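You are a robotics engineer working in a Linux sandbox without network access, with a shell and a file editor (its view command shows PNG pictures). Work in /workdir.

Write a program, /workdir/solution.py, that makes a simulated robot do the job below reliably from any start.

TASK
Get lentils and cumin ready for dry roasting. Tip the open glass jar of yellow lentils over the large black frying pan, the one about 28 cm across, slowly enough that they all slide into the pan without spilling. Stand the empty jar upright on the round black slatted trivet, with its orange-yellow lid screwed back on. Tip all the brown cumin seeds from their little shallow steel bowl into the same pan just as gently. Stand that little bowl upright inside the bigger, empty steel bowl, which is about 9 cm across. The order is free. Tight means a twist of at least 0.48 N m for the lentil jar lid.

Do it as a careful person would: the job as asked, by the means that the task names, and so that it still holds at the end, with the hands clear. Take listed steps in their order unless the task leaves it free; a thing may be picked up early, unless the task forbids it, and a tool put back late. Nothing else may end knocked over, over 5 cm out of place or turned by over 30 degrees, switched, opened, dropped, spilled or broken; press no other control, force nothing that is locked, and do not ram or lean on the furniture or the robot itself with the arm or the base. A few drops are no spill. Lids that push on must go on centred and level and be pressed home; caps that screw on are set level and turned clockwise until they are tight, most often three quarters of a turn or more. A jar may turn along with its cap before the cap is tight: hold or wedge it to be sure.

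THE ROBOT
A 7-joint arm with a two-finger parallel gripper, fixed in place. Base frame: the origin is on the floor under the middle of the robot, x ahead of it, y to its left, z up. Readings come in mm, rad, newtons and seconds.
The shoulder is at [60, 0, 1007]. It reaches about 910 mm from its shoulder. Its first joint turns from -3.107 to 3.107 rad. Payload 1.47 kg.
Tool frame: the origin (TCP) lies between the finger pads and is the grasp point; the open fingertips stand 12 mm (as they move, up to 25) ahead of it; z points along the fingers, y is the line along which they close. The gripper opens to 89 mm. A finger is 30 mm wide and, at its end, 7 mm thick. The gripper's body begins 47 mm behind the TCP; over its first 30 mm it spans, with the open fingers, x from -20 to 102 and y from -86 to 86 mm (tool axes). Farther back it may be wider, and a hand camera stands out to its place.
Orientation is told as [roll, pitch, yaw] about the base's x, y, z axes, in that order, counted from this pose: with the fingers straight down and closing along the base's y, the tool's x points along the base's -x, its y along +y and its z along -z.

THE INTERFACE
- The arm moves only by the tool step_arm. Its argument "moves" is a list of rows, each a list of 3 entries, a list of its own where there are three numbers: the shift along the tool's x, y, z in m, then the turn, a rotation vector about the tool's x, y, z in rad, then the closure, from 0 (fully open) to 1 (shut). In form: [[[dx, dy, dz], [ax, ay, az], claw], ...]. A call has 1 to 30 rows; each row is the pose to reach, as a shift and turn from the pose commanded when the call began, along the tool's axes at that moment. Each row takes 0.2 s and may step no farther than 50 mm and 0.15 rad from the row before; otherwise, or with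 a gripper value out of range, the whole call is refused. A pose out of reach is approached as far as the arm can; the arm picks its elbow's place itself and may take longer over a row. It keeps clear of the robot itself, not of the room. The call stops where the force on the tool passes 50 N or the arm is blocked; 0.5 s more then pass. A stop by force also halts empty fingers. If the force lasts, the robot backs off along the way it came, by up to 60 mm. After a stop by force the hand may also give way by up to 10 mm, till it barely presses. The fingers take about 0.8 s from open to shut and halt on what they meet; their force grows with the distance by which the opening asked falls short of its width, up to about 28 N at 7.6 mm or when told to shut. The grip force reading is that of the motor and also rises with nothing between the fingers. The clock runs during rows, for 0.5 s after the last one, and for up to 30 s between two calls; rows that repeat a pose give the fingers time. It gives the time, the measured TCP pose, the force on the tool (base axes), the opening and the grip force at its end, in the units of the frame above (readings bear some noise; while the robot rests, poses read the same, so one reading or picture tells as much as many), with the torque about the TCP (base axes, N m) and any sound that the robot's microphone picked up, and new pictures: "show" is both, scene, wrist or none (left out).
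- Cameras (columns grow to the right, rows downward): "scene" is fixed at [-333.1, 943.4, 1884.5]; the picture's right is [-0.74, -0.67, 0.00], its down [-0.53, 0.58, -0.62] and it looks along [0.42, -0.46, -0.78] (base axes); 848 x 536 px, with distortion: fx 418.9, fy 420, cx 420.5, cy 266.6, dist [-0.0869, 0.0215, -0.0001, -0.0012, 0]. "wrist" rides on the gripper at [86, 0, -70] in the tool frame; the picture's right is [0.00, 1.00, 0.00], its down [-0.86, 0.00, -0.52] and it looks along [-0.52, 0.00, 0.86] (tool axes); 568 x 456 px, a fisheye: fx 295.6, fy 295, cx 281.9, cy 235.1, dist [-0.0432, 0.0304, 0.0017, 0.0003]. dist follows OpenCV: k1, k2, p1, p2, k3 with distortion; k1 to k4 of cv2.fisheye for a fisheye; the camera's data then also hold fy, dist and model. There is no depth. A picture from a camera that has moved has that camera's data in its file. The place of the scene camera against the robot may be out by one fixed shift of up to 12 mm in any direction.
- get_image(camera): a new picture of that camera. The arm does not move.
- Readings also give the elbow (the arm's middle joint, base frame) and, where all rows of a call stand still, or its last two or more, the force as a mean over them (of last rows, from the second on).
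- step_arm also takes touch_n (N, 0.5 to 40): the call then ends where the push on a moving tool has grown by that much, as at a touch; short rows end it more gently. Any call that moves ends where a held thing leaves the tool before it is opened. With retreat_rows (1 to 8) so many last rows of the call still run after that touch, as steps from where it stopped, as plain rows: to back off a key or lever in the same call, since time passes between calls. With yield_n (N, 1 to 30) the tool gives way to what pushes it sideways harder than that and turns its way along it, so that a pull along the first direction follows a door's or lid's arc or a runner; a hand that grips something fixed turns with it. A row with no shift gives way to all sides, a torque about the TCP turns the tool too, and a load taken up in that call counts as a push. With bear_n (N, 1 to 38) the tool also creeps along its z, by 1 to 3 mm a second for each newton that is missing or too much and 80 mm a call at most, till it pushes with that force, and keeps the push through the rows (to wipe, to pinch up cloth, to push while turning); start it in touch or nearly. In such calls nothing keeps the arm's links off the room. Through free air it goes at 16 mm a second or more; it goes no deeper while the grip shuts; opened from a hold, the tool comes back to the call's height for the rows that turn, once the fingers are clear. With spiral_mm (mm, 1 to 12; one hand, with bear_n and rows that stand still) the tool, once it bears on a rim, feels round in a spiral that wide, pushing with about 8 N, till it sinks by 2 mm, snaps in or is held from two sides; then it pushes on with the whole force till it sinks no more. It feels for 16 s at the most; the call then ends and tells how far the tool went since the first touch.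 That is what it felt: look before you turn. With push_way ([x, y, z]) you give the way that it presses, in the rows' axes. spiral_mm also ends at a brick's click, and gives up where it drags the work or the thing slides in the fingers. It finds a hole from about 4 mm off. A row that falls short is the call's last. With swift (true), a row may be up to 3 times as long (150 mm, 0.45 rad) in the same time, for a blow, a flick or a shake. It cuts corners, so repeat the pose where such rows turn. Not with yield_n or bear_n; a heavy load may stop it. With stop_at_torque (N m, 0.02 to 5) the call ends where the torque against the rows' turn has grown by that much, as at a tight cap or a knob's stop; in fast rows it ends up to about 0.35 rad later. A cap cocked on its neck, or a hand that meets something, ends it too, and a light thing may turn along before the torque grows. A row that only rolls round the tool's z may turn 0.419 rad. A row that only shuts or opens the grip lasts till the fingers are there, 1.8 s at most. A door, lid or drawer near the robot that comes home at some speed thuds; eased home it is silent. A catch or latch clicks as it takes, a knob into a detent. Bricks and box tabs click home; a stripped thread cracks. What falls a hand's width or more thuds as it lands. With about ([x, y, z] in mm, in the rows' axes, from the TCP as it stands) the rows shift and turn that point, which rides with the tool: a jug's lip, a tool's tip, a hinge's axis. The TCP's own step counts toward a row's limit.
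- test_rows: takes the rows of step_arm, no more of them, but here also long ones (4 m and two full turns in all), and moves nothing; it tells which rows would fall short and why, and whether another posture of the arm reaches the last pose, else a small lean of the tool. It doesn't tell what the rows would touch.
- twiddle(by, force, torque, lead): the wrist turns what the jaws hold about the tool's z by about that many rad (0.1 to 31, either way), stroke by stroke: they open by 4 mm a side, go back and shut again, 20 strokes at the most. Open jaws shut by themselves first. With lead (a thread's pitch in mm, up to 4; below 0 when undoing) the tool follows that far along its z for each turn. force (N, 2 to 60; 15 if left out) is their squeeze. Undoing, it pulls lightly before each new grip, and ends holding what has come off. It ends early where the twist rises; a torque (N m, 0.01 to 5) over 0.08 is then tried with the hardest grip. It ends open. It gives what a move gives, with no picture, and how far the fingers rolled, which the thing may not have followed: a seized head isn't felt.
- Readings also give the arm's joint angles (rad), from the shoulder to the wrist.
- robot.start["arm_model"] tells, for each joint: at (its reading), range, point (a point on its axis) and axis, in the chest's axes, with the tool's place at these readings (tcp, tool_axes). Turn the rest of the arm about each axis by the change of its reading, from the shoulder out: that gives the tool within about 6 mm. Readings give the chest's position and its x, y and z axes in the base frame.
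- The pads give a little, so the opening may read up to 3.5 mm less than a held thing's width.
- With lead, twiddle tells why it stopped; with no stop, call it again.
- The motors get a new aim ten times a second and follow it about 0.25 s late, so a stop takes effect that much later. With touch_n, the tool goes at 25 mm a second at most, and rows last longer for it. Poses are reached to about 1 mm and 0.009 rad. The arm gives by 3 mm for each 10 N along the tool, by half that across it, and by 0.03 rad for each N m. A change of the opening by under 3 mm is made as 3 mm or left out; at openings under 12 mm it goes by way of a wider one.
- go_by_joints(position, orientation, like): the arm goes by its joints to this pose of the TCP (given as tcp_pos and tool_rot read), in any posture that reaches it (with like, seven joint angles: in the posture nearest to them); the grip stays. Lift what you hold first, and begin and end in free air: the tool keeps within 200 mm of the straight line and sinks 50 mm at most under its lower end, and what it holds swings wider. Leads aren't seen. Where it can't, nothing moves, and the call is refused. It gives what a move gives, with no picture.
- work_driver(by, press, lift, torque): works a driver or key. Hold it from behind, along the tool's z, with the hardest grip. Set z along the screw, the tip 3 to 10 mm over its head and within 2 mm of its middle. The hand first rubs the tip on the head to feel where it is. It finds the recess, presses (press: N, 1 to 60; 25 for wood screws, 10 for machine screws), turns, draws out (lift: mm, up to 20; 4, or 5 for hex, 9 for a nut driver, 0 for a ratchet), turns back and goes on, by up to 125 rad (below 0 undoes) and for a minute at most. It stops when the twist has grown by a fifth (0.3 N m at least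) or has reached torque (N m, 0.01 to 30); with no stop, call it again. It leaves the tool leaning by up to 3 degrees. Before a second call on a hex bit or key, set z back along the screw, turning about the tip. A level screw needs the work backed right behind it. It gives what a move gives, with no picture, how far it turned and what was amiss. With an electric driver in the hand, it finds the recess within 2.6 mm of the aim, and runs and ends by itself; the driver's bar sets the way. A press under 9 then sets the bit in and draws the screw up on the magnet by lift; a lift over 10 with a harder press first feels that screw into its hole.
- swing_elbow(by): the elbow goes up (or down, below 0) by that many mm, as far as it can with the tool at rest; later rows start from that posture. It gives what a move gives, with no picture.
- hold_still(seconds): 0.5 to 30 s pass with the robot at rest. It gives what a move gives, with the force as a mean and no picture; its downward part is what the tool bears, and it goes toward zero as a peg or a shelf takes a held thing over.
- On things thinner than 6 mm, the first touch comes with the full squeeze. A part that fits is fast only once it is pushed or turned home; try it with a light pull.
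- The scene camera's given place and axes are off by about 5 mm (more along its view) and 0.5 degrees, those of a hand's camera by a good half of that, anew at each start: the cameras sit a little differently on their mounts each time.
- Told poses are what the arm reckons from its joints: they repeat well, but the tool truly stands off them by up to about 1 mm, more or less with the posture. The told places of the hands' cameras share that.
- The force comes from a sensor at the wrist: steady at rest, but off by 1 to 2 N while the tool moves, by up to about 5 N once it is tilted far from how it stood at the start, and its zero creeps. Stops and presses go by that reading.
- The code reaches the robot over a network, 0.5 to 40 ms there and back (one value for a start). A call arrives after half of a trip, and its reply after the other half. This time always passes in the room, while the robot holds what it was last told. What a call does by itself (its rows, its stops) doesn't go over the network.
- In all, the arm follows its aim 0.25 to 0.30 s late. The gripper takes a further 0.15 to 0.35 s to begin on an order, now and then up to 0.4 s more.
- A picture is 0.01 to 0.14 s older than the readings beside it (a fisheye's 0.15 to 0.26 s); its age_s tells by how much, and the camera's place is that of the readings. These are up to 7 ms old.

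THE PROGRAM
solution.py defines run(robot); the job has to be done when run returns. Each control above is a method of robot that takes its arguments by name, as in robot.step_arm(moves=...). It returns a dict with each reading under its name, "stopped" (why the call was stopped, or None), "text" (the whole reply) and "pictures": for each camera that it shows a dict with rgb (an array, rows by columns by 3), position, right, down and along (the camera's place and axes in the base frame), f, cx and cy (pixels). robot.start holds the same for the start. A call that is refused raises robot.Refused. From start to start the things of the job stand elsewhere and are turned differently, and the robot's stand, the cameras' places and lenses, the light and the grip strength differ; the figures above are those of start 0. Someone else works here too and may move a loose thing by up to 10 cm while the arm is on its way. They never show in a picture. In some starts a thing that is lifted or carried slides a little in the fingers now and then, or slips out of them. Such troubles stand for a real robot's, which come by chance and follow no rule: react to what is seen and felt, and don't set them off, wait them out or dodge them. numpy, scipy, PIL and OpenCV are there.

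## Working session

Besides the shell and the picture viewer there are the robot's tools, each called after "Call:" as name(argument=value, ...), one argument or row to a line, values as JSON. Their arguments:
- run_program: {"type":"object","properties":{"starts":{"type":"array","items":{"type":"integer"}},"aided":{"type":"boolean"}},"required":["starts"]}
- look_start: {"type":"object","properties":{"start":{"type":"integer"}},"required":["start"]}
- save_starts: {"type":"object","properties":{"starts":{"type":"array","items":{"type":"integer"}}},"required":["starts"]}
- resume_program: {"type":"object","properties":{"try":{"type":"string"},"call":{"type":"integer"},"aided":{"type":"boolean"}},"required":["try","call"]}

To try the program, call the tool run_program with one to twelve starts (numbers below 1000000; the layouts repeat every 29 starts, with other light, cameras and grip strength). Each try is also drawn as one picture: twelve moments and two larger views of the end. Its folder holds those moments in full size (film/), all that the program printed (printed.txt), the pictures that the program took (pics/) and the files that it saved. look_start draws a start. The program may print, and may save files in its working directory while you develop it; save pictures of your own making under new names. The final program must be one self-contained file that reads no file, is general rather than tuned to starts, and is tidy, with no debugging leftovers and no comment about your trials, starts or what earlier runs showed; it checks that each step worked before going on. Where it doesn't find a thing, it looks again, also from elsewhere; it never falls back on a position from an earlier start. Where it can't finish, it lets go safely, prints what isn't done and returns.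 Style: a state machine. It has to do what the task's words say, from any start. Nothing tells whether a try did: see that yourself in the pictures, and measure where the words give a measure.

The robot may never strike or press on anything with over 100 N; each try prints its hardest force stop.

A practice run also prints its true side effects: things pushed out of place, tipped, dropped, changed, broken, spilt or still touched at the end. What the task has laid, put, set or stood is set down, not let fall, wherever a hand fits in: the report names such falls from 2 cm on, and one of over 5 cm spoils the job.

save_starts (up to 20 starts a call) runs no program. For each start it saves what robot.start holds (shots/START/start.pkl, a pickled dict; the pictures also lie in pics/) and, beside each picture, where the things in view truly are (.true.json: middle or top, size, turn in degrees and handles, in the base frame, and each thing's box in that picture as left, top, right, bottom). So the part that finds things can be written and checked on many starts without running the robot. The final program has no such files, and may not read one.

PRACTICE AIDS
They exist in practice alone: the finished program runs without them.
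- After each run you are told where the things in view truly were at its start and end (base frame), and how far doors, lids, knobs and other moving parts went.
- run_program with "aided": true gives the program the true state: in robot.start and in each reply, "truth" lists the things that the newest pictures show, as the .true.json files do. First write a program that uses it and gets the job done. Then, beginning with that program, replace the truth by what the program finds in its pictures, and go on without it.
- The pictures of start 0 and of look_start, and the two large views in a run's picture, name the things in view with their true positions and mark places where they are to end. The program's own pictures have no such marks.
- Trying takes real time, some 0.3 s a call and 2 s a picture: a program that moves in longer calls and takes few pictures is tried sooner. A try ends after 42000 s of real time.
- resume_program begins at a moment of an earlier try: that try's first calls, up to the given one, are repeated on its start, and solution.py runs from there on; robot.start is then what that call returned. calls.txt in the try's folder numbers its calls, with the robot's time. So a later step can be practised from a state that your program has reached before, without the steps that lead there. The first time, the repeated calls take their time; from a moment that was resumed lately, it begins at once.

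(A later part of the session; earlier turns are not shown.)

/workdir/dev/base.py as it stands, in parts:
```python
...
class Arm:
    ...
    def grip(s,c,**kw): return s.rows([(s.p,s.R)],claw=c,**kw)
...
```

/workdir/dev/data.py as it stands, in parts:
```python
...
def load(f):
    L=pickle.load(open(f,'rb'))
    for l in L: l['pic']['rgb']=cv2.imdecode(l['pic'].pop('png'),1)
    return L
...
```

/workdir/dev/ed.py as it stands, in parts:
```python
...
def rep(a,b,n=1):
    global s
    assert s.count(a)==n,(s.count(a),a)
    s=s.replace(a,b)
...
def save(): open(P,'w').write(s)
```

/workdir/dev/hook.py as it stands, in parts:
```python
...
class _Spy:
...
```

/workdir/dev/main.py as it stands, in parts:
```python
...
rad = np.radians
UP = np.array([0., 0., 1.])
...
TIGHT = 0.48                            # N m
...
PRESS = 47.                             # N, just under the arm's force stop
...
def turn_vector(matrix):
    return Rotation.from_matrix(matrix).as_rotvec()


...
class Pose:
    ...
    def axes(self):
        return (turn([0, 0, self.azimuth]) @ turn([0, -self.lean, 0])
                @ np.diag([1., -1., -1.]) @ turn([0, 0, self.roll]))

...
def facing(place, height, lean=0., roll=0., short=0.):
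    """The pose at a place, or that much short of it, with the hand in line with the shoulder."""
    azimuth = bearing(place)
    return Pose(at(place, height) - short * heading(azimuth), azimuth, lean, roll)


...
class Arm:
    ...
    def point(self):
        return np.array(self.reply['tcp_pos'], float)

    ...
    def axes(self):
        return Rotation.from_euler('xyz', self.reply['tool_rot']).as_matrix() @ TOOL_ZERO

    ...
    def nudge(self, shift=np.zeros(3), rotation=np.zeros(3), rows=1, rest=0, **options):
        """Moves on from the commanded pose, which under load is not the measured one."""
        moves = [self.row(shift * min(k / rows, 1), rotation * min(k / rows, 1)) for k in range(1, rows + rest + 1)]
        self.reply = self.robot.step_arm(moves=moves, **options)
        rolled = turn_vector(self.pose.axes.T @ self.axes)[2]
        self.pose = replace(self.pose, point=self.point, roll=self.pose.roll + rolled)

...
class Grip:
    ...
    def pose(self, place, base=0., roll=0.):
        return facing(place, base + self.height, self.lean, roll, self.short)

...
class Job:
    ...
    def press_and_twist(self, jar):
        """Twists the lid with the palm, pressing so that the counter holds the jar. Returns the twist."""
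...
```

```bash
cd /workdir && sed -n 720,1100p dev/main.py
```

```text
        height = max(map(self.headroom, [arm.pose] + between(arm.pose, pose, 10., 0.1, True)))
        self.lift_to(height)
        arm.go(bent(pose.raised_to(height)), 20., arc=True, rest=2)
        self.check_load()

    def let_go(self):
        grip, self.load = self.load.grip, None
        self.arm.set_gap(grip.opening)
        self.arm.go(grip.above(self.arm.pose), 8.)
        self.arm.set_gap(OPEN)

    def lower(self, pose):
        """From above the pose, lowers the load till it stands."""
        arm = self.arm
        arm.go(bent(pose.raised_to(min(arm.pose.height, pose.height + 20))), 15.)
        touched = arm.touch_down(pose.height - 8)
        self.check_load()
        if not touched:
            raise Setback(f'the {self.load.kind.name} found nothing to stand on')

    def stand_at(self, spot):
        pose = self.load.grip.pose(spot, roll=self.load.taken_at.roll)
        self.carry(pose)
        self.note(self.load.kind, spot)
        self.lower(pose)
        self.let_go()

    def stand_on(self, support, kind, tolerance):
        """Stands the load on another thing, which is looked at again before the fingers let go."""
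        for _ in range(3):
            place = self.place(support)
            pose = self.load.grip.pose(place, kind.base)
            self.carry(pose)
            if self.still_at(support, place, tolerance):
                self.lower(pose)
                if abs(self.arm.height - pose.height) < 10 and self.still_at(support, place, tolerance):
                    self.note(kind, place)
                    return self.let_go()
            self.find(support)
        raise Setback(f'the {support.name} is not under the {kind.name}')

    def stands_on(self, support, kind, tolerance):
        """Looks whether a thing that was stood on another is there."""
        noted, place = self.places[kind.name]
        return noted is kind and self.inspect(kind, place) is not None and self.still_at(support, self.place(kind), tolerance)

    def shift(self, kind, top_grip, side_grip):
        """Moves a thing, low over the counter, to where it can be worked on."""
        place, spot = self.place(kind), self.free_spot(kind, side_grip)
        self.take(kind, top_grip, 0. if top_grip.lean else self.best_roll(kind, top_grip, place))
        self.stand_at(spot)

    def pour(self, tipping, emptied):
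        """Tips the load over the pan, once the pan is seen to be under it."""
        arm, lean = self.arm, self.load.grip.lean

        def over_pan(height, lean, roll, short):
            pose = bent(facing(self.place(PAN), height, lean, roll, short))
            return pose.shifted(tipping.aside * heading(pose.azimuth - np.pi / 2))

        self.carry(over_pan(0, lean, 0, 70))
        for _ in range(3):
            arm.go(over_pan(165, rad(60), tipping.safe, 70), 15., 0.06, rest=2)
            expected, seen = self.place(PAN), self.look().locate(PAN, self.place(PAN), 130)
            if seen is None:
                break
            if apart(seen, expected) < 15:
                self.check_load()
                self.tipped.append(emptied.name)
                self.load.kind = emptied
                self.note(emptied, self.load.taken_from)
                arm.go(over_pan(150, rad(80), tipping.safe, tipping.short), 10., 0.06)
                arm.go(over_pan(140, rad(82), tipping.safe - rad(35), tipping.short), 5., rad(2))
                arm.go(over_pan(140, rad(84), tipping.last, tipping.short), 5., rad(1.5), rest=8)
                arm.go(over_pan(165, lean, 0, tipping.short), 5., 0.12)
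                return self.check_load()
            self.note(PAN, seen)
        raise Setback('the pan is not under the hand')

    def empty(self, kind, emptied, side_grip, tipping):
        self.take(kind, side_grip)
        self.pour(tipping, emptied)
        self.stand_at(self.free_spot(kind, side_grip))

    def seat_lid(self):
        """Lowers the held lid onto the neck and returns where that is.

        Where the lid lands on the rim instead, the torque shows on which side the neck lies.
        """
        arm = self.arm
        as_taken = (self.look().held_lid(arm.point, arm.axes) + [0, LID_AHEAD, 0]) / 2
        self.lift_to(LID_TOP.height + 30)
        jar, ticks = self.find(JAR), np.arange(-10, 10.1, 0.25)
        spots = jar + np.dstack(np.meshgrid(ticks, ticks)).reshape(-1, 2)
        belief = (1 + apart(spots, jar) ** 2 / 6) ** -3
        for _ in range(14):
            aim = belief @ spots / belief.sum()
            self.travel(facing(aim, TRAVEL))
            slide = self.look().held_lid(arm.point, arm.axes) - as_taken
            slide *= np.abs(slide) > [1.8, 2, 1.6]      # less than that is noise
            middle = np.array([slide[0], 0, LID_AHEAD + slide[1]])
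            pose = facing(aim, LID_ON_NECK - LID_AHEAD, lean=-slide[2] / LID.rim)
            pose = pose.shifted(-pose.axes @ middle)
            arm.go(pose.shifted((LID_ON_RIM - LID_ON_NECK + 6) * UP), 10., rest=2)
            free_torque = arm.torque
            if not arm.touch_down(pose.height - 5, 4.):
                raise Setback('the lid did not meet the jar')
            self.check_load()
            landed = (arm.point + arm.axes @ middle)[:2]
            if arm.height < pose.height + 3.5:
                return landed
            arm.nudge(-2 * UP, rest=2)
            towards = np.cross(UP, arm.torque - free_torque)[:2]
            beyond = (spots - landed) @ towards / (np.linalg.norm(towards) + 1e-6) - 1
            belief *= 0.003 + expit(beyond / (0.2 + 0.1 * apart(spots, landed)))
        raise Setback('the lid does not go onto the neck')

    def screw_lid(self, neck):
        """Takes the seated lid anew and turns it clockwise, as long as it stays down."""
        arm = self.arm
        arm.set_gap(LID_TOP.opening)
        arm.go(facing(neck, LID_ON_NECK, roll=rad(-150)), angle=0.13, rest=2)
        arm.set_gap(0)
        for _ in range(5):
            if self.holds() and arm.height < LID_ON_NECK + 1.5:
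                arm.nudge(rotation=-rad(60) * UP, rows=12, bear_n=12)
        arm.nudge(4 * UP, rows=2)

    def bear_down(self, free_torque):
        """Brings the push of the palm to PRESS, straight down and even."""
        arm = self.arm
        for _ in range(14):
            force, torque = arm.force - PRESS * UP, arm.torque - free_torque
            if np.all(np.abs(force) < [2, 2, 0.9]) and np.abs(torque[:2]).max() < 0.15:
                break
            arm.nudge(np.clip(force * [0.25, 0.25, 0.6], -9, 5), torque * [0.02, 0.02, 0], rest=1)

    def press_and_twist(self, jar):
        """Twists the lid with the palm, pressing so that the counter holds the jar. Returns the twist."""
        arm, twist = self.arm, 0.
        self.travel(facing(jar, TRAVEL, roll=rad(-120)))
        if not self.still_at(CAPPED_JAR, jar, 4):
            raise Setback('the jar was moved')
        arm.go(arm.pose.raised_to(PALM_ON_LID + 12), 5., rest=3, touch_n=4)
        free_torque = arm.torque
        if not arm.touch_down(PALM_ON_LID - 5, 4.) or arm.height > PALM_ON_LID + 5:
            raise Setback('the lid does not sit on the jar')
        for _ in range(10):
            self.bear_down(free_torque)
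            before = arm.torque[2] - free_torque[2]
            arm.nudge(rotation=-rad(18) * UP, rows=24, stop_at_torque=max(TWIST - before, 0.05))
            twist = max(twist, TWIST if 'torque' in (arm.reply['stopped'] or '') else arm.torque[2] - free_torque[2])
            if twist > TIGHT + 0.08:
                break
        home = arm.height < PALM_ON_LID + 2
        arm.nudge(45 * UP, rows=6)
        if not home:
            raise Setback('the lid is not all the way down')
        return twist

    def put_back(self):
        pose = self.load.taken_at
        self.carry(replace(self.arm.pose, lean=pose.lean, roll=pose.roll))
        self.carry(pose)
        self.note(self.load.kind, self.load.taken_from)
        self.lower(pose)

    def recover(self):
        """Leaves the hand empty and clear; a load is set down, if possible where it was taken."""
        arm = self.arm
        if self.load:
            try:
                self.check_load()
                self.put_back()
            except Setback:
                if arm.gap > 20:
                    arm.touch_down(self.load.grip.height - 8)
        arm.set_gap(self.load.grip.opening if self.load else arm.gap + 10)
        self.load = None
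        arm.rise(TRAVEL, 10.)
        arm.set_gap(OPEN)

    # ------------------------------------------------------------ states: each returns the next one

    def survey(self):
        azimuth = float(np.clip(bearing(self.arm.point), rad(-25), rad(95)))
        if not any(self.arm.unfold(facing(polar(azimuth + by, 420), 310)) for by in (0, -0.4, 0.4, -0.8)):
            raise Setback('the arm cannot turn to the counter')
        views = self.sweep()
        for kind in (LID, JAR, TRIVET, CUMIN, PAN, STEEL_BOWL):
            if self.search(kind, views[:4]) is None:
                self.find(kind)
            if kind is LID:
                self.calibrate()
            views.append(self.view)
        self.map_clutter(views)
        return self.empty_jar

    def empty_jar(self):
        jar = self.find(JAR)
        if self.view.covered(JAR, jar, 33, 0.35) < 20 and JAR.name in self.tipped:
            self.done.add('lentils')
            return self.cap_jar
        if self.tipped.count(JAR.name) >= 3:
            return self.cap_jar
        if self.within_grip(JAR, JAR_SIDE, jar, 6):
            self.empty(JAR, JAR, JAR_SIDE, JAR_TIPPING)
        else:
            self.shift(JAR, JAR_TOP, JAR_SIDE)
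        return self.empty_jar

    def cap_jar(self):
        jar, lid = self.find(JAR), self.find(LID)
        roll = self.best_roll(LID, LID_TOP, lid)
        crowded = apart(jar, lid) < 115 and self.clearance(LID, LID_TOP, LID_TOP.pose(lid, roll=roll)) < 8
        if crowded or reach(jar) > 600:
            self.shift(JAR, JAR_TOP, JAR_SIDE)
            return self.cap_jar
        self.take(LID, LID_TOP, roll)
        neck = self.seat_lid()
        del self.places[LID.name]
        self.note(CAPPED_JAR, neck)
        try:
            self.screw_lid(neck)
            self.let_go()
        except Setback:
            self.load = None
            self.recover()
        return self.tighten_lid

    def tighten_lid(self):
        twist = self.press_and_twist(self.find(CAPPED_JAR))
        if twist < TIGHT + 0.03:
            raise Setback(f'the lid took only {twist:.2f} N m')
        print(f'The lid took {twist:.2f} N m.')
        self.done.add('lid')
        return self.stand_jar

    def stand_jar(self):
        if self.stands_on(TRIVET, JAR_ON_TRIVET, 45):
            self.done.add('jar')
            return self.empty_bowl
        self.find(TRIVET)
        self.find(CAPPED_JAR)
        self.take(CAPPED_JAR, JAR_TOP)
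        self.stand_on(TRIVET, JAR_ON_TRIVET, 15)
        return self.stand_jar

    def empty_bowl(self):
        kind = self.places[CUMIN.name][0]
        if kind is NESTED_BOWL:
            return self.nest_bowl
        self.note(CUMIN if kind is LITTLE_BOWL else LITTLE_BOWL, self.place(kind))     # the look to try next
        bowl = self.find(kind)
        if kind.name in self.tipped and kind is LITTLE_BOWL and self.view.covered(kind, bowl, 22, 0.25) < 15:
            self.done.add('cumin')
            return self.nest_bowl
        if self.tipped.count(kind.name) >= 3:
            return self.nest_bowl
        if self.within_grip(kind, BOWL_SIDE, bowl, 5):
            self.empty(kind, LITTLE_BOWL, BOWL_SIDE, BOWL_TIPPING)
        else:
            self.shift(kind, BOWL_TOP, BOWL_SIDE)
        return self.empty_bowl

    def nest_bowl(self):
        if self.stands_on(STEEL_BOWL, NESTED_BOWL, 12):
            self.done.add('bowl')
            return self.review
        self.find(STEEL_BOWL)
        bowl = self.find(LITTLE_BOWL)
        self.take(LITTLE_BOWL, BOWL_INSIDE)
        self.lift_to(BOWL_INSIDE.height + HANGING_BOWL.base)
        if not self.still_at(HANGING_BOWL, bowl, 9, held=True):
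            raise Setback('the little bowl does not hang on the fingers')
        self.stand_on(STEEL_BOWL, NESTED_BOWL, 6)
        return self.nest_bowl

    def review(self):
        if 'jar' in self.done and not self.stands_on(TRIVET, JAR_ON_TRIVET, 45):
            self.done -= {'jar', 'bowl'}
            return self.stand_jar
        return None

    # ------------------------------------------------------------ the state machine

    def run(self):
        instead = {self.empty_jar: self.empty_bowl, self.cap_jar: self.empty_bowl,
                   self.tighten_lid: self.stand_jar, self.stand_jar: self.empty_bowl}
        state, tries = self.survey, {}
        while state:
            tries[state] = tries.get(state, 0) + 1
            if tries[state] > MAX_TRIES:
                state = instead.get(state)
                continue
            try:
                state = state()
            except (Setback, self.robot.Refused) as setback:
                print(f'{state.__name__}: {setback}')
                with suppress(self.robot.Refused):
                    self.recover()
        with suppress(self.robot.Refused):
            self.arm.rise(300)
        left = [words for goal, words in GOALS.items() if goal not in self.done]
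        print(f"Not done: {'; '.join(left)}." if left else 'The job is done.')


def run(robot):
    Job(robot).run()
```

```bash
cd /workdir && cat dev/tr.sh dev/ed.py dev/hook.py dev/mk.sh; ls runs | tail -15; grep -n "bear\|stop_at_torque" runs/042_start19/trace.txt | head -40
```

```text
#!/bin/sh
# tr.sh run from to
sed -n "${2:-1},${3:-9999}p" /workdir/runs/$1/trace.txt | sed -E 's/travel\/travel/tr/; s/inspect\/look_down_on/i/; s/STOP:stopped in row [0-9]+: the force on the tool changed by as much as was ask\S*/TOUCH/; s/\/nudge//; s/, /,/g' | cut -c1-${W:-220}
P='/workdir/dev/main.py'
s=open(P).read()
def rep(a,b,n=1):
    global s
    assert s.count(a)==n,(s.count(a),a)
    s=s.replace(a,b)
def cut(a,b,new):
    global s
    i=s.index(a); j=s.index(b,i) if b else len(s)
    s=s[:i]+new+s[j:]
def save(): open(P,'w').write(s)

# ---- development hook
import json as _json, pickle as _pickle, sys as _sys, time as _time
_STD={'time_s','tcp_pos','tool_rot','contact_force','mean force','torque','finger_gap','grip_force','joint angles','elbow','chest position','chest axes','truth',"joints allow a turn about the tool's z of"}
_N={'lentil jar':'jar','lentil jar lid':'lid','cumin bowl':'cumin','steel serving bowl':'steel','trivet':'trivet','frying pan':'pan'}
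class _Spy:
    def __init__(s,robot):
        s.r=robot; s.start=robot.start; s.Refused=robot.Refused; s.T={}; s.f=open('trace.txt','w'); s.n=0; s.looks=[]; s.job=None; s.f.write('0 look start %s\n'%s.upd(robot.start))
    def upd(s,r):
        ch=[]
        for x in r.get('truth',[]) or []:
            n=_N.get(x['name'])
            if not n: continue
            o=s.T.get(n)
            if o is None or np.abs(np.array(o['centre'])-x['centre']).max()>1 or abs(o['tilt']-x['tilt'])>1 or abs((o['yaw']-x['yaw']+180)%360-180)>1:
                ch.append('%s %s y%d t%d'%(n,[int(v) for v in x['centre']],x['yaw'],x['tilt'])); s.T[n]=x
        return '; '.join(ch)
    def __getattr__(s,name):
        def call(**kw):
            r=getattr(s.r,name)(**kw); s.n+=1
            fr=_sys._getframe(1); st=[]
            while fr and fr.f_code.co_name!='run': st.append(fr.f_code.co_name); fr=fr.f_back
            st=[x for x in st if x[0]!='<' and x!='follow'][::-1]
            ex=[l[:160] for l in r['text'].split('\n') if l.split(':')[0] not in _STD and l.strip() and not l.startswith('stopped in row') and name!='get_image']
            ch=s.upd(r)
            if name=='get_image':
                p=dict(r['pictures']['wrist']); p['png']=cv2.imencode('.png',p.pop('rgb'))[1]; j=s.job
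                s.looks.append(dict(n=s.n,tag='/'.join(st),pic=p,tcp=j.arm.point,axes=j.arm.axes,gap=j.arm.gap,mount=j.mount.copy(),truth=dict(s.T),load=None if not j.load else j.load.shape,places={k:v[1] for k,v in j.places.items()}))
                s.f.write('%d look %s %s\n'%(s.n,'/'.join(st),ch))
            else:
                s.f.write('%d %.0fs %s %s F%s T%s g%.1f q%s %s %s | %s\n'%(s.n,r['time_s'],'/'.join(st),[round(v,1) for v in r['tcp_pos']],[round(v,1) for v in r.get('mean force',r['contact_force'])],r['torque'][2],r['finger_gap'],[round(v,1) for v in r['joint angles']],'STOP:'+r['stopped'][:70] if r['stopped'] else '',ex or '',ch))
            s.f.flush()
            return r
        return call
def run(robot):
    spy=_Spy(robot); job=Job(spy); spy.job=job
    try: job.run()
    finally: _pickle.dump(spy.looks,open('looks.pkl','wb'))
#!/bin/sh
cd /workdir; cat dev/main.py dev/hook.py > solution.py; python -c "import solution" && echo ok
037_start28
038_start22
039_start22
040_start22
041_start26
042_start16
042_start17
042_start19
042_start20
042_start22
042_start23
042_start24
042_start26
042_start27
042_start3
125:124 253s tighten_lid/press_and_twist/bear_down/nudge [521.7, -49.6, 994.8] F[-5.8, -0.4, 17.3] T0.03 g88.8 q[0.5, -0.0, -0.6, 2.0, -0.0, 1.2, -2.1]   | 
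126:125 254s tighten_lid/press_and_twist/bear_down/nudge [521.9, -49.4, 994.6] F[-5.6, 0.6, 29.7] T-0.01 g88.8 q[0.5, -0.0, -0.6, 2.0, -0.0, 1.2, -2.1]   | 
127:126 254s tighten_lid/press_and_twist/bear_down/nudge [522.2, -49.1, 994.4] F[-9.5, 2.1, 43.9] T-0.08 g88.8 q[0.5, -0.0, -0.6, 2.0, -0.0, 1.2, -2.1]   | 
128:127 255s tighten_lid/press_and_twist/bear_down/nudge [522.0, -48.7, 994.4] F[-4.2, 1.6, 45.9] T-0.07 g88.8 q[0.5, -0.0, -0.6, 2.0, -0.0, 1.2, -2.1]   | 
129:128 256s tighten_lid/press_and_twist/bear_down/nudge [521.8, -48.7, 994.3] F[-4.6, 1.5, 47.9] T-0.03 g88.8 q[0.5, -0.0, -0.6, 2.0, -0.0, 1.2, -2.1]   | 
130:129 258s tighten_lid/press_and_twist/bear_down/nudge [522.5, -48.1, 995.8] F[-1.3, 0.3, 4.7] T-0.05 g88.8 q[0.5, -0.0, -0.6, 2.0, 0.0, 1.2, -2.1] STOP:stopped in row 2: the force on the tool passed its limit at 57 N (the  ['stops so far: 1, the hardest at 57 N'] | 
131:130 258s tighten_lid/press_and_twist/bear_down/nudge [522.9, -48.5, 995.4] F[-4.6, 0.3, 18.0] T-0.08 g88.8 q[0.5, -0.0, -0.6, 2.0, -0.0, 1.2, -2.1]  ['stops so far: 1, the hardest at 57 N'] | 
132:131 259s tighten_lid/press_and_twist/bear_down/nudge [523.2, -48.9, 994.8] F[-8.8, 0.4, 32.9] T-0.02 g88.8 q[0.5, -0.0, -0.6, 2.0, -0.0, 1.2, -2.1]  ['stops so far: 1, the hardest at 57 N'] | 
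133:132 260s tighten_lid/press_and_twist/bear_down/nudge [523.4, -48.5, 994.4] F[-6.4, 0.0, 44.1] T-0.05 g88.8 q[0.5, -0.0, -0.6, 2.0, -0.0, 1.2, -2.1]  ['stops so far: 1, the hardest at 57 N'] | 
134:133 261s tighten_lid/press_and_twist/bear_down/nudge [523.2, -48.1, 994.5] F[-5.1, 1.2, 45.4] T-0.09 g88.8 q[0.5, -0.0, -0.6, 2.0, 0.0, 1.2, -2.1]  ['stops so far: 1, the hardest at 57 N'] | 
135:134 262s tighten_lid/press_and_twist/bear_down/nudge [523.5, -48.3, 995.7] F[-3.1, -0.7, 6.0] T-0.06 g88.8 q[0.5, -0.0, -0.6, 2.0, 0.0, 1.2, -2.1] STOP:stopped in row 1: the force on the tool passed its limit at 57 N (the  ['stops so far: 2, the hardest at 57 N'] | 
136:135 263s tighten_lid/press_and_twist/bear_down/nudge [523.6, -48.5, 995.2] F[-6.9, 0.0, 19.8] T-0.09 g88.8 q[0.5, -0.0, -0.6, 2.0, -0.0, 1.2, -2.1]  ['stops so far: 2, the hardest at 57 N'] | 
137:136 264s tighten_lid/press_and_twist/bear_down/nudge [523.5, -48.8, 995.0] F[-8.3, -0.3, 32.8] T-0.03 g88.8 q[0.5, -0.0, -0.6, 2.0, -0.0, 1.2, -2.1]  ['stops so far: 2, the hardest at 57 N'] | 
138:137 265s tighten_lid/press_and_twist/bear_down/nudge [524.0, -48.7, 996.0] F[-2.9, 0.2, 6.9] T-0.07 g88.8 q[0.5, -0.0, -0.6, 2.0, -0.0, 1.2, -2.1] STOP:stopped in row 2: the force on the tool passed its limit at 53 N (the  ['stops so far: 3, the hardest at 57 N'] | 
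140:139 271s tighten_lid/press_and_twist/bear_down/nudge [524.8, -49.0, 995.4] F[-4.5, -1.1, 19.5] T0.0 g88.8 q[0.5, -0.0, -0.6, 2.0, -0.0, 1.1, -1.8]  ['stops so far: 3, the hardest at 57 N'] | 
141:140 272s tighten_lid/press_and_twist/bear_down/nudge [524.7, -49.0, 995.0] F[-8.6, -0.2, 32.9] T-0.03 g88.8 q[0.5, -0.0, -0.6, 2.0, -0.0, 1.2, -1.8]  ['stops so far: 3, the hardest at 57 N'] | 
142:141 273s tighten_lid/press_and_twist/bear_down/nudge [524.7, -48.7, 994.9] F[-7.8, 1.5, 44.4] T-0.01 g88.8 q[0.5, -0.0, -0.6, 2.0, -0.0, 1.2, -1.8]  ['stops so far: 3, the hardest at 57 N'] | 
143:142 274s tighten_lid/press_and_twist/bear_down/nudge [524.6, -48.8, 994.5] F[-6.2, 0.8, 45.5] T-0.06 g89.2 q[0.5, -0.0, -0.6, 2.0, -0.0, 1.2, -1.8]  ['stops so far: 3, the hardest at 57 N'] | 
144:143 275s tighten_lid/press_and_twist/bear_down/nudge [524.7, -48.4, 994.2] F[-3.7, 0.4, 46.3] T-0.05 g89.2 q[0.5, -0.0, -0.6, 2.0, 0.0, 1.2, -1.8]  ['stops so far: 3, the hardest at 57 N'] | 
145:144 276s tighten_lid/press_and_twist/bear_down/nudge [524.6, -48.4, 994.2] F[-0.8, 0.4, 45.7] T-0.05 g89.2 q[0.5, -0.0, -0.6, 2.0, 0.0, 1.2, -1.8]  ['stops so far: 3, the hardest at 57 N'] | 
146:145 277s tighten_lid/press_and_twist/bear_down/nudge [524.6, -48.4, 994.2] F[-3.0, 0.7, 47.5] T-0.06 g89.2 q[0.5, -0.0, -0.6, 2.0, 0.0, 1.2, -1.8]  ['stops so far: 3, the hardest at 57 N'] | 
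147:146 278s tighten_lid/press_and_twist/bear_down/nudge [524.5, -48.4, 994.2] F[1.4, -0.5, 46.5] T-0.05 g89.2 q[0.5, -0.0, -0.6, 2.0, 0.0, 1.2, -1.8]  ['stops so far: 3, the hardest at 57 N'] | 
148:147 279s tighten_lid/press_and_twist/bear_down/nudge [524.4, -48.2, 994.2] F[0.6, 0.1, 46.5] T-0.04 g89.2 q[0.5, -0.0, -0.6, 2.0, 0.0, 1.2, -1.8]  ['stops so far: 3, the hardest at 57 N'] | 
150:149 288s tighten_lid/press_and_twist/bear_down/nudge [524.2, -49.6, 994.3] F[0.3, 0.1, 46.1] T0.32 g88.8 q[0.5, -0.0, -0.6, 2.0, 0.0, 1.2, -1.5]  ['stops so far: 3, the hardest at 57 N'] | 
152:151 294s tighten_lid/press_and_twist/bear_down/nudge [524.4, -50.3, 994.9] F[-6.7, 1.2, 18.8] T-0.05 g88.8 q[0.5, -0.0, -0.6, 2.0, -0.0, 1.2, -1.3]  ['stops so far: 4, the hardest at 59 N'] | 
153:152 294s tighten_lid/press_and_twist/bear_down/nudge [524.4, -50.3, 994.7] F[-8.8, 1.1, 32.9] T-0.03 g88.8 q[0.5, -0.0, -0.6, 2.0, -0.0, 1.2, -1.3]  ['stops so far: 4, the hardest at 59 N'] | 
154:153 295s tighten_lid/press_and_twist/bear_down/nudge [524.4, -50.5, 994.5] F[-8.1, -0.7, 44.9] T0.04 g88.8 q[0.5, -0.0, -0.6, 2.0, -0.0, 1.2, -1.3]  ['stops so far: 4, the hardest at 59 N'] | 
155:154 296s tighten_lid/press_and_twist/bear_down/nudge [524.5, -50.3, 994.3] F[-2.7, 0.4, 42.6] T-0.03 g89.2 q[0.4, -0.0, -0.6, 2.0, -0.0, 1.2, -1.3]  ['stops so far: 4, the hardest at 59 N'] | 
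156:155 297s tighten_lid/press_and_twist/bear_down/nudge [524.8, -50.5, 995.6] F[-4.3, -0.7, 7.3] T-0.03 g88.8 q[0.4, -0.0, -0.6, 2.0, -0.0, 1.2, -1.3] STOP:stopped in row 2: the force on the tool passed its limit at 59 N (the  ['stops so far: 5, the hardest at 59 N'] | 
157:156 298s tighten_lid/press_and_twist/bear_down/nudge [524.5, -50.6, 995.2] F[-6.9, 0.7, 20.3] T-0.04 g88.8 q[0.4, -0.0, -0.6, 2.0, -0.0, 1.2, -1.3]  ['stops so far: 5, the hardest at 59 N'] | 
158:157 299s tighten_lid/press_and_twist/bear_down/nudge [524.8, -50.5, 994.6] F[-9.0, 0.4, 33.3] T-0.03 g88.8 q[0.4, -0.0, -0.5, 2.0, -0.0, 1.2, -1.3]  ['stops so far: 5, the hardest at 59 N'] | 
159:158 300s tighten_lid/press_and_twist/bear_down/nudge [524.9, -50.4, 994.3] F[-7.4, 1.5, 50.4] T-0.1 g89.2 q[0.4, -0.0, -0.5, 2.0, -0.0, 1.1, -1.3]  ['stops so far: 5, the hardest at 59 N'] | 
160:159 301s tighten_lid/press_and_twist/bear_down/nudge [524.9, -50.4, 994.2] F[-3.3, -0.1, 39.4] T-0.02 g89.2 q[0.4, -0.0, -0.5, 2.0, -0.0, 1.2, -1.3]  ['stops so far: 5, the hardest at 59 N'] | 
161:160 302s tighten_lid/press_and_twist/bear_down/nudge [525.0, -50.3, 994.1] F[-3.9, 0.3, 45.4] T0.0 g89.2 q[0.4, -0.0, -0.5, 2.0, -0.0, 1.1, -1.3]  ['stops so far: 5, the hardest at 59 N'] | 
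162:161 303s tighten_lid/press_and_twist/bear_down/nudge [525.0, -50.3, 994.1] F[-2.2, 0.6, 46.8] T-0.02 g89.2 q[0.4, -0.0, -0.5, 2.0, -0.0, 1.1, -1.3]  ['stops so far: 5, the hardest at 59 N'] | 
163:162 304s tighten_lid/press_and_twist/bear_down/nudge [524.8, -50.3, 994.1] F[1.3, -0.4, 46.0] T-0.03 g89.2 q[0.4, -0.0, -0.5, 2.0, -0.0, 1.2, -1.3]  ['stops so far: 5, the hardest at 59 N'] | 
164:163 305s tighten_lid/press_and_twist/bear_down/nudge [524.8, -50.0, 994.2] F[-0.4, 0.5, 47.7] T-0.04 g89.2 q[0.4, -0.0, -0.5, 2.0, 0.0, 1.2, -1.3]  ['stops so far: 5, the hardest at 59 N'] | 
166:165 312s tighten_lid/press_and_twist/bear_down/nudge [525.1, -49.9, 995.3] F[-4.5, 0.9, 17.0] T0.0 g88.8 q[0.4, -0.0, -0.5, 2.0, -0.0, 1.2, -1.2]  ['stops so far: 6, the hardest at 59 N'] | 
167:166 313s tighten_lid/press_and_twist/bear_down/nudge [525.3, -49.9, 994.8] F[-9.2, 1.8, 32.5] T-0.05 g88.8 q[0.4, -0.0, -0.5, 2.0, -0.0, 1.1, -1.2]  ['stops so far: 6, the hardest at 59 N'] | 
168:167 314s tighten_lid/press_and_twist/bear_down/nudge [525.2, -50.0, 994.6] F[-9.0, 0.9, 45.1] T-0.02 g88.8 q[0.4, -0.0, -0.5, 2.0, -0.0, 1.1, -1.2]  ['stops so far: 6, the hardest at 59 N'] | 
```

```bash
cd /workdir && ls runs/042_start19; cat runs/042_start19/printed.txt; for d in runs/03[5-7]_* runs/042_*; do echo -n "$d: "; grep -E "press_and_twist/nudge" $d/trace.txt | sed -E 's/.* F\[[^,]*, [^,]*, ([^]]*)\] T([^ ]*) .*(STOP:.{40,70}).*/\1:\2:S/; s/.* F\[[^,]*, [^,]*, ([^]]*)\] T([^ ]*) .*/\1:\2/' | tr '\n' ' '; grep -o "stops so far: [0-9]*, the hardest at [0-9]* N" $d/trace.txt | tail -1; echo; done | grep -v '^$'
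```

```text
calls.txt
film
film.png
looks.pkl
pics
printed.txt
solution.py
trace.txt
The lid took 0.56 N m.
stand_jar: the arm did not get there: stopped in row 6: the held thing left the tool; the commanded pose is now the measured one
The job is done.
runs/035_start1: 3.9:0.01:S -0.1:0.01 
runs/035_start3: 3.2:0.0:S -0.3:-0.02 
runs/035_start4: 4.3:0.05:S 0.0:0.0 
runs/035_start5: 4.3:0.0:S -0.2:0.0 
runs/035_start6: 3.3:0.01:S -0.3:0.0 
runs/035_start7: 3.4:0.02:S -0.1:0.01 
runs/036_start10: 3.2:0.0:S -0.2:-0.01 
runs/036_start11: 3.3:0.01:S -0.2:-0.01 
runs/036_start12: 46.4:0.64 0.1:-0.02 
runs/036_start13: 3.9:0.02:S 0.1:0.0 
runs/036_start14: 4.2:0.0:S 0.0:-0.01 
runs/036_start15: 4.2:0.02:S 0.4:0.01 
runs/036_start8: 4.7:-0.02:S -0.5:0.0 
runs/036_start9: 3.6:0.0:S 0.0:-0.01 
runs/037_start15: 3.5:0.02:S 0.3:0.01 
runs/037_start16: 3.8:0.01:S 0.0:0.0 
runs/037_start17: 4.5:0.01:S 0.1:-0.01 
runs/037_start18: 2.9:0.03:S -0.9:0.0 
runs/037_start20: 4.7:-0.01:S -0.2:0.0 
runs/037_start21: 33.9:0.31 4.8:-0.01:S 4.1:0.0:S 4.0:0.0:S 4.4:-0.01:S 0.1:0.0 stops so far: 7, the hardest at 59 N
runs/037_start22: 3.2:0.04:S 0.1:0.0 
runs/037_start23: 3.0:-0.02:S -0.3:0.01 
runs/037_start24: 3.6:0.01:S -0.3:0.0 
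runs/037_start25: 4.4:-0.02:S 0.0:0.0 
runs/037_start26: 46.7:0.58 -0.5:0.0 
runs/037_start28: 3.8:0.01:S -0.4:0.01 
runs/042_start16: 4.9:0.01:S -0.2:0.01 stops so far: 2, the hardest at 55 N
runs/042_start17: 3.1:0.0:S -0.2:-0.01 
runs/042_start19: 5.8:0.04 46.4:0.55 7.2:-0.01:S 6.4:0.01:S 7.5:0.02:S 6.9:0.01:S 47.1:0.56 0.1:-0.02 stops so far: 12, the hardest at 59 N
runs/042_start20: 5.0:-0.01:S 0.3:0.0 
runs/042_start22: 3.6:0.02:S -0.1:0.0 
runs/042_start23: 3.6:0.04:S 0.0:0.01 
runs/042_start24: 4.3:0.0:S 0.1:0.0 
runs/042_start26: 3.4:0.01:S -0.5:0.0 
runs/042_start27: 3.4:0.01:S -0.3:-0.01 stops so far: 1, the hardest at 55 N
runs/042_start3: 4.2:0.0:S -0.3:-0.02 stops so far: 1, the hardest at 50 N
```

```bash
cd /workdir && sh dev/tr.sh 042_start19 118 126; cat dev/x20.py; sed -n 118,126p runs/042_start19/calls.txt | cut -c1-200; grep -n "tighten_lid" runs/042_start16/trace.txt | head -30 | cut -c1-170;  grep -n "tighten_lid" runs/042_start27/trace.txt | head -30 | cut -c1-170
```

```text
117 look tighten_lid/find/i/look 
118 243s tighten_lid/press_and_twist/travel/go [521.9,-49.1,1089.2] F[-0.1,0.1,0.3] T-0.01 g88.8 q[0.5,-0.1,-0.6,1.7,-0.0,1.4,-2.1]   | 
119 look tighten_lid/press_and_twist/still_at/look 
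120 247s tighten_lid/press_and_twist/go [521.3,-49.6,1007.5] F[-0.2,0.1,0.5] T0.0 g88.8 q[0.5,-0.1,-0.6,2.0,-0.0,1.2,-2.1]   | 
121 248s tighten_lid/press_and_twist/touch_down [521.4,-49.6,1007.5] F[-0.2,0.1,0.5] T0.0 g88.8 q[0.5,-0.1,-0.6,2.0,-0.0,1.2,-2.1]   | 
122 251s tighten_lid/press_and_twist/touch_down [521.2,-49.9,995.2] F[-0.8,-0.2,0.9] T-0.01 g88.8 q[0.5,-0.0,-0.6,2.0,-0.0,1.2,-2.1] TOUCH  | 
123 252s tighten_lid/press_and_twist/touch_down [521.4,-49.8,995.1] F[-0.5,0.1,2.4] T-0.01 g88.8 q[0.5,-0.0,-0.6,2.0,-0.0,1.2,-2.1]   | 
124 253s tighten_lid/press_and_twist/bear_down [521.7,-49.6,994.8] F[-5.8,-0.4,17.3] T0.03 g88.8 q[0.5,-0.0,-0.6,2.0,-0.0,1.2,-2.1]   | 
125 254s tighten_lid/press_and_twist/bear_down [521.9,-49.4,994.6] F[-5.6,0.6,29.7] T-0.01 g88.8 q[0.5,-0.0,-0.6,2.0,-0.0,1.2,-2.1]   | 

def run(robot):
    arm=Arm(robot); arm.claw=1.
    def rep(tag): print(tag,arm.point.round(1),np.round(arm.reply['joint angles'],2),np.round(arm.reply['elbow']),arm.reply['stopped'],round(arm.reply['time_s'],1))
    rep('start')
    arm.reply=robot.swing_elbow(by=100); rep('swing'); print(arm.reply['text'][:200].replace('\n',' | '))
    arm.pose=facing(arm.point,arm.height,rad(84),rad(-107))
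    arm.pose=replace(arm.pose,roll=arm.pose.roll+turn_vector(arm.pose.axes.T@arm.axes)[2])
    for r in (-130,-150,-163):
        arm.follow(between(arm.pose,replace(arm.pose,roll=rad(r)),5,rad(1.5),False)); rep(r)
    arm.follow(between(arm.pose,facing(arm.point,165,rad(68)),5,0.12,False)); rep('upright')
    arm.reply=robot.swing_elbow(by=100); rep('swing')
    arm.follow(between(arm.pose,facing([309,492],165,rad(68)),20,0.12,True)); 
    arm.follow(between(arm.pose,facing([309,492],45,rad(50)),15,0.1,True)); arm.touch_down(20); arm.set_gap(74)
    arm.rise(165)
    def test(r,h,lean):
        b=facing(polar(rad(62),r),h,rad(lean)); a=facing(polar(rad(56),r),h,rad(lean))
        arm.follow(between(arm.pose,a,15,0.08,True)+between(a,b,20,0.1,True)+[b]*2)
        T=[];P=[]
        for k in range(8):
            arm.reply=robot.hold_still(seconds=0.75); T.append(arm.torque[2]); P.append(arm.point)
        print(r,h,lean,'T range %.2f pos range %.1f'%(np.ptp(T),np.ptp(P,axis=0).max()),np.round(arm.reply['joint angles'],2)[[1,2,5]],arm.gap)
        arm.pose=b
    test(610,165,58); test(620,165,59); test(580,96,51); test(580,96,53)
118 242.7 s step_arm
119 242.7 s get_image
120 247.3 s step_arm
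121 248.4 s step_arm
122 250.6 s step_arm
123 251.7 s step_arm
124 252.6 s step_arm
125 253.6 s step_arm
126 254.5 s step_arm
100:99 213s tighten_lid/find/inspect/look_down_on/travel/go [444.1, 351.8, 1090.6] F[0.4, 0.2, 0.2] T0.01 g88.9 q[0.9, -0.1, -0.1, 1.9, -0.0, 1.0, 0.0]   | 
101:100 214s tighten_lid/find/inspect/look_down_on/travel/go [442.8, 351.1, 1089.8] F[0.3, 0.1, 0.3] T0.0 g88.9 q[0.9, -0.1, -0.1, 2.0, -0.0, 1.0, 0.0]   | 
102:101 look tighten_lid/find/inspect/look_down_on/look 
103:102 220s tighten_lid/press_and_twist/travel/go [487.9, 389.4, 1089.9] F[0.1, 0.1, 0.1] T0.0 g88.9 q[0.8, 0.4, -0.1, 1.2, 0.0, 1.6, -2.1]   | 
104:103 look tighten_lid/press_and_twist/still_at/look 
105:104 224s tighten_lid/press_and_twist/go [487.0, 390.5, 1006.9] F[-0.1, 0.1, 0.1] T0.0 g88.9 q[0.8, 0.4, -0.1, 1.5, 0.0, 1.3, -2.1]   | 
106:105 226s tighten_lid/press_and_twist/touch_down/nudge [487.0, 390.5, 1006.9] F[-0.1, 0.1, 0.2] T-0.01 g88.9 q[0.8, 0.4, -0.1, 1.5, 0.0, 1.3, -2.1]   | 
107:106 228s tighten_lid/press_and_twist/touch_down/nudge [486.9, 390.4, 995.1] F[-0.3, -0.4, 1.2] T0.0 g88.9 q[0.8, 0.4, -0.1, 1.5, 0.0, 1.3, -2.1] STOP:stopped in row 8
108:107 229s tighten_lid/press_and_twist/touch_down/nudge [486.9, 390.4, 995.0] F[-0.1, -0.3, 2.4] T-0.01 g88.9 q[0.8, 0.4, -0.1, 1.5, 0.0, 1.3, -2.1]   | 
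109:108 230s tighten_lid/press_and_twist/bear_down/nudge [487.4, 390.9, 994.7] F[-2.6, -2.6, 13.7] T0.0 g88.9 q[0.8, 0.4, -0.1, 1.5, 0.0, 1.3, -2.1]   | 
110:109 231s tighten_lid/press_and_twist/bear_down/nudge [487.7, 391.3, 994.3] F[-4.4, -3.7, 24.3] T-0.01 g88.9 q[0.8, 0.3, -0.1, 1.5, 0.0, 1.3, -2.1]   | 
111:110 232s tighten_lid/press_and_twist/bear_down/nudge [488.0, 391.6, 994.2] F[-1.9, -1.6, 35.3] T0.0 g88.9 q[0.8, 0.3, -0.1, 1.5, 0.0, 1.2, -2.1]   | 
112:111 233s tighten_lid/press_and_twist/bear_down/nudge [488.2, 391.3, 995.8] F[-1.9, -1.4, 4.7] T0.01 g88.9 q[0.8, 0.3, -0.1, 1.5, 0.0, 1.2, -2.1] STOP:stopped in row 2
113:112 234s tighten_lid/press_and_twist/bear_down/nudge [488.5, 391.6, 995.9] F[-3.3, -3.0, 15.5] T0.0 g88.9 q[0.8, 0.3, -0.1, 1.5, 0.0, 1.2, -2.1]  ['stops so far: 1, t
114:113 235s tighten_lid/press_and_twist/bear_down/nudge [488.5, 391.5, 995.5] F[-4.1, -4.1, 25.5] T0.01 g88.9 q[0.8, 0.3, -0.1, 1.5, 0.0, 1.2, -2.1]  ['stops so far: 1, 
115:114 236s tighten_lid/press_and_twist/bear_down/nudge [488.3, 391.4, 994.5] F[-4.2, -3.8, 36.1] T0.02 g88.9 q[0.8, 0.3, -0.1, 1.5, 0.0, 1.2, -2.1]  ['stops so far: 1, 
116:115 237s tighten_lid/press_and_twist/bear_down/nudge [488.3, 391.5, 995.8] F[-2.2, -1.4, 4.8] T0.01 g88.9 q[0.8, 0.3, -0.0, 1.5, 0.0, 1.2, -2.1] STOP:stopped in row 2
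117:116 238s tighten_lid/press_and_twist/bear_down/nudge [488.4, 391.7, 995.8] F[-3.4, -2.9, 15.7] T0.01 g88.9 q[0.8, 0.3, -0.0, 1.5, 0.0, 1.2, -2.1]  ['stops so far: 2, 
118:117 239s tighten_lid/press_and_twist/bear_down/nudge [488.4, 391.7, 995.4] F[-4.5, -4.2, 26.2] T0.02 g88.9 q[0.8, 0.3, -0.0, 1.5, 0.0, 1.2, -2.1]  ['stops so far: 2, 
119:118 240s tighten_lid/press_and_twist/bear_down/nudge [488.3, 391.6, 994.8] F[-4.2, -4.9, 36.8] T0.04 g88.9 q[0.8, 0.3, -0.0, 1.5, 0.0, 1.2, -2.1]  ['stops so far: 2, 
120:119 241s tighten_lid/press_and_twist/bear_down/nudge [488.5, 391.7, 994.7] F[-5.8, -5.9, 46.3] T0.01 g88.9 q[0.8, 0.3, -0.0, 1.5, 0.0, 1.2, -2.1]  ['stops so far: 2, 
121:120 242s tighten_lid/press_and_twist/bear_down/nudge [488.1, 391.4, 994.0] F[-1.5, -0.9, 42.9] T0.01 g88.9 q[0.8, 0.4, -0.0, 1.5, 0.0, 1.3, -2.1]  ['stops so far: 2, 
122:121 243s tighten_lid/press_and_twist/bear_down/nudge [488.0, 391.4, 994.0] F[-4.0, -3.0, 45.7] T0.01 g88.9 q[0.8, 0.4, -0.0, 1.5, 0.0, 1.3, -2.1]  ['stops so far: 2, 
123:122 250s tighten_lid/press_and_twist/nudge [488.3, 391.8, 995.1] F[-1.7, -1.4, 4.9] T0.01 g88.9 q[0.8, 0.4, -0.1, 1.5, 0.0, 1.3, -1.9] STOP:stopped in row 19: the tor
124:123 251s tighten_lid/press_and_twist/nudge [488.6, 391.6, 1038.2] F[0.5, 0.3, -0.2] T0.01 g88.9 q[0.8, 0.4, -0.0, 1.4, 0.0, 1.4, -1.9]  ['stops so far: 2, the hardest
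97:96 211s tighten_lid/find/inspect/look_down_on/travel/go [334.4, 413.2, 1090.6] F[0.0, 1.0, -0.9] T-0.03 g88.3 q[1.0, -0.2, -0.0, 2.0, -0.0, 1.0, 0.0]   | 
98:97 212s tighten_lid/find/inspect/look_down_on/travel/go [335.2, 413.5, 1089.7] F[-0.2, 1.3, -0.8] T-0.05 g88.3 q[1.0, -0.2, -0.0, 2.0, -0.0, 1.0, 0.0]   | 
99:98 look tighten_lid/find/inspect/look_down_on/look 
100:99 218s tighten_lid/press_and_twist/travel/go [368.5, 460.8, 1090.5] F[-0.0, 0.0, 0.0] T-0.01 g88.3 q[1.0, 0.3, -0.1, 1.3, 0.0, 1.5, -2.1]   | 
101:100 look tighten_lid/press_and_twist/still_at/look 
102:101 223s tighten_lid/press_and_twist/go [367.3, 460.4, 1006.5] F[-0.1, 0.1, 0.2] T-0.01 g88.3 q[1.0, 0.3, -0.0, 1.6, 0.0, 1.3, -2.1]   | 
103:102 224s tighten_lid/press_and_twist/touch_down/nudge [367.3, 460.5, 1006.4] F[-0.1, -0.0, 0.3] T-0.01 g88.3 q[1.0, 0.3, -0.0, 1.6, 0.0, 1.3, -2.1]   | 
104:103 226s tighten_lid/press_and_twist/touch_down/nudge [367.2, 460.8, 995.3] F[-0.5, -0.5, 0.9] T0.0 g88.3 q[1.0, 0.3, -0.0, 1.6, 0.0, 1.3, -2.1] STOP:stopped in row 8
105:104 228s tighten_lid/press_and_twist/touch_down/nudge [367.2, 460.8, 995.2] F[-0.5, -0.5, 2.1] T0.0 g88.3 q[1.0, 0.3, -0.0, 1.6, 0.0, 1.3, -2.1]   | 
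106:105 229s tighten_lid/press_and_twist/bear_down/nudge [367.5, 461.6, 995.0] F[-2.4, -3.3, 13.8] T0.0 g88.3 q[1.0, 0.3, -0.0, 1.6, 0.0, 1.2, -2.1]   | 
107:106 230s tighten_lid/press_and_twist/bear_down/nudge [367.4, 461.6, 994.9] F[-2.7, -2.8, 21.6] T-0.01 g88.3 q[1.0, 0.3, -0.0, 1.6, 0.0, 1.2, -2.1]   | 
108:107 231s tighten_lid/press_and_twist/bear_down/nudge [368.2, 462.0, 994.8] F[-3.8, -5.3, 36.5] T-0.01 g88.3 q[1.0, 0.3, -0.0, 1.7, 0.0, 1.2, -2.1]   | 
109:108 232s tighten_lid/press_and_twist/bear_down/nudge [368.6, 462.6, 996.2] F[-2.1, -1.9, 4.5] T0.0 g88.3 q[1.0, 0.3, -0.0, 1.6, 0.0, 1.2, -2.1] STOP:stopped in row 2:
110:109 233s tighten_lid/press_and_twist/bear_down/nudge [368.4, 462.3, 995.8] F[-3.4, -3.9, 16.1] T-0.02 g88.3 q[1.0, 0.2, -0.0, 1.7, 0.0, 1.2, -2.1]  ['stops so far: 1,
111:110 234s tighten_lid/press_and_twist/bear_down/nudge [368.4, 461.9, 995.5] F[-2.8, -4.2, 25.9] T-0.01 g88.3 q[1.0, 0.3, -0.0, 1.7, 0.0, 1.2, -2.1]  ['stops so far: 1,
112:111 235s tighten_lid/press_and_twist/bear_down/nudge [368.4, 462.2, 995.1] F[-5.5, -7.9, 38.0] T-0.01 g88.3 q[1.0, 0.3, -0.0, 1.7, 0.0, 1.2, -2.1]  ['stops so far: 1,
113:112 236s tighten_lid/press_and_twist/bear_down/nudge [368.1, 461.9, 994.6] F[-3.3, -4.4, 43.5] T0.01 g88.3 q[1.0, 0.3, -0.0, 1.6, 0.0, 1.2, -2.1]  ['stops so far: 1, 
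114:113 237s tighten_lid/press_and_twist/bear_down/nudge [368.5, 462.0, 994.3] F[-2.3, -3.1, 44.6] T0.0 g88.3 q[1.0, 0.3, -0.0, 1.7, 0.0, 1.2, -2.1]  ['stops so far: 1, t
115:114 238s tighten_lid/press_and_twist/bear_down/nudge [368.4, 462.0, 994.3] F[0.8, 1.2, 45.4] T0.0 g88.3 q[1.0, 0.3, -0.0, 1.7, 0.0, 1.2, -2.1]  ['stops so far: 1, the
116:115 238s tighten_lid/press_and_twist/bear_down/nudge [368.5, 461.9, 994.2] F[-2.3, -4.6, 47.5] T0.0 g88.3 q[1.0, 0.3, -0.0, 1.6, -0.0, 1.2, -2.1]  ['stops so far: 1, 
117:116 240s tighten_lid/press_and_twist/bear_down/nudge [368.2, 461.6, 994.2] F[-0.1, -0.1, 46.4] T0.02 g88.3 q[1.0, 0.3, -0.0, 1.6, 0.0, 1.2, -2.1]  ['stops so far: 1, 
118:117 240s tighten_lid/press_and_twist/bear_down/nudge [368.1, 461.5, 994.2] F[-0.1, -1.1, 46.5] T0.0 g88.3 q[1.0, 0.3, -0.0, 1.6, -0.0, 1.2, -2.1]  ['stops so far: 1, 
119:118 242s tighten_lid/press_and_twist/bear_down/nudge [367.9, 461.4, 994.2] F[-0.9, -1.7, 46.8] T-0.01 g88.3 q[1.0, 0.3, -0.0, 1.6, 0.0, 1.2, -2.1]  ['stops so far: 1,
120:119 249s tighten_lid/press_and_twist/nudge [368.2, 461.8, 995.5] F[-1.5, -1.6, 3.4] T0.01 g88.3 q[1.0, 0.3, -0.0, 1.6, -0.0, 1.2, -1.9] STOP:stopped in row 19: the to
121:120 251s tighten_lid/press_and_twist/nudge [368.5, 462.2, 1038.8] F[0.1, 0.2, -0.3] T-0.01 g88.3 q[1.0, 0.3, -0.0, 1.5, -0.0, 1.4, -1.9]  ['stops so far: 1, the harde
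```

```bash
cd /workdir && cat > /tmp/e.py <<'E'
import sys; sys.path.insert(0,'/workdir/dev')
import ed
ed.rep("""        for _ in range(14):
            force, torque = arm.force - PRESS * UP, arm.torque - free_torque
            if np.all(np.abs(force) < [2, 2, 0.9]) and np.abs(torque[:2]).max() < 0.15:
                break
            arm.nudge(np.clip(force * [0.25, 0.25, 0.6], -9, 5), torque * [0.02, 0.02, 0], rest=1)
""","""        for _ in range(20):
            force, torque = arm.force - PRESS * UP, arm.torque - free_torque
            if np.all(np.abs(force) < [2.5, 2.5, 1]) and np.abs(torque[:2]).max() < 0.15:
                break
            arm.nudge(np.clip(force * [0.2, 0.2, 0.4], -9, 5), torque * [0.02, 0.02, 0], rows=5, rest=1)
""")
ed.rep("PRESS = 47.  ","PRESS = 46.5 ")
ed.rep("if twist > TIGHT + 0.08:","if twist > TIGHT + 0.05:")
ed.rep("                if arm.gap > 20:\n","                if arm.gap > 0.75 * self.load.grip.width[0]:\n")
ed.save()
E
python /tmp/e.py
cat > dev/x21.py <<'E'

def run(robot):
    spy=_Spy(robot); job=Job(spy); spy.job=job
    arm=job.arm
    arm.pose=facing(arm.point,arm.height,roll=rad(-120))
    arm.pose=replace(arm.pose,roll=arm.pose.roll+turn_vector(arm.pose.axes.T@arm.axes)[2])
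    job.travel=lambda p:None; job.still_at=lambda *a:True
    print(job.press_and_twist(arm.point[:2]))
E
cat dev/main.py dev/hook.py dev/x21.py > solution.py
```

```text
(no output)
```

Call:
resume_program(
  try="runs/042_start19",
  call=119,
  aided=true,
)

```text
start 19: the program ran to its end; ended at 414 s after 86 calls; force stops 10, the hardest at 58 N; side effects: none; picture: runs/043_start19/film.png
truly, at the start (base frame, mm): lentil jar middle [398.0, -69.0, 976.0], turned -175.0 degrees; frying pan middle [450.0, 538.0, 958.0], turned 90.0 degrees; trivet middle [458.0, -403.0, 924.0], turned -103.0 degrees; cumin bowl middle [552.0, 86.0, 926.0], turned 53.0 degrees; steel serving bowl middle [432.0, 240.0, 935.0], turned 99.0 degrees; lentil jar lid middle [420.0, 50.0, 922.0], turned -90.0 degrees
truly, at the end (base frame, mm): lentil jar middle [524.0, -46.0, 976.0], turned 89.0 degrees; frying pan middle [450.0, 538.0, 958.0], turned 90.0 degrees; trivet middle [458.0, -403.0, 924.0], turned -103.0 degrees; cumin bowl middle [552.0, 86.0, 926.0], turned 53.0 degrees; steel serving bowl middle [432.0, 240.0, 935.0], turned 99.0 degrees; lentil jar lid middle [524.0, -46.0, 1034.0], turned 173.0 degrees; garam masala cup middle [668.0, -151.0, 937.0], turned -90.0 degrees; measuring teaspoon middle [670.0, 28.0, 917.0], turned -152.0 degrees; ground coriander cup middle [711.0, -104.0, 937.0], turned -90.0 degrees; quarter teaspoon middle [660.0, 79.0, 916.0], turned -158.0 degrees; salt cup middle [686.0, -212.0, 937.0], turned -90.0 degrees; spare spice cup middle [730.0, -165.0, 937.0], turned -90.0 degrees; round spice box middle [730.0, -165.0, 943.0], turned -90.0 degrees; peppercorns cup middle [773.0, -118.0, 937.0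], turned -90.0 degrees; turmeric cup middle [749.0, -226.0, 937.0], turned -90.0 degrees; dried chilli middle [626.0, 218.0, 922.0], turned -76.0 degrees
truly, parts that move: top right drawer unit pan drawer slides from 0 (shut) to 475 (open) mm: 0 at the start, 0 to 0 on the way, 0 at the end; front right knob turns from 0 (shut) to 180 (open) degrees: 0 at the start, 0 to 0 on the way, 0 at the end; front right coil turns from 0 (shut) to 100 (open) degrees: -0 at the start, -0 to -0 on the way, -0 at the end; back right knob turns from 0 (shut) to 180 (open) degrees: 0 at the start, 0 to 0 on the way, 0 at the end
0.62
```

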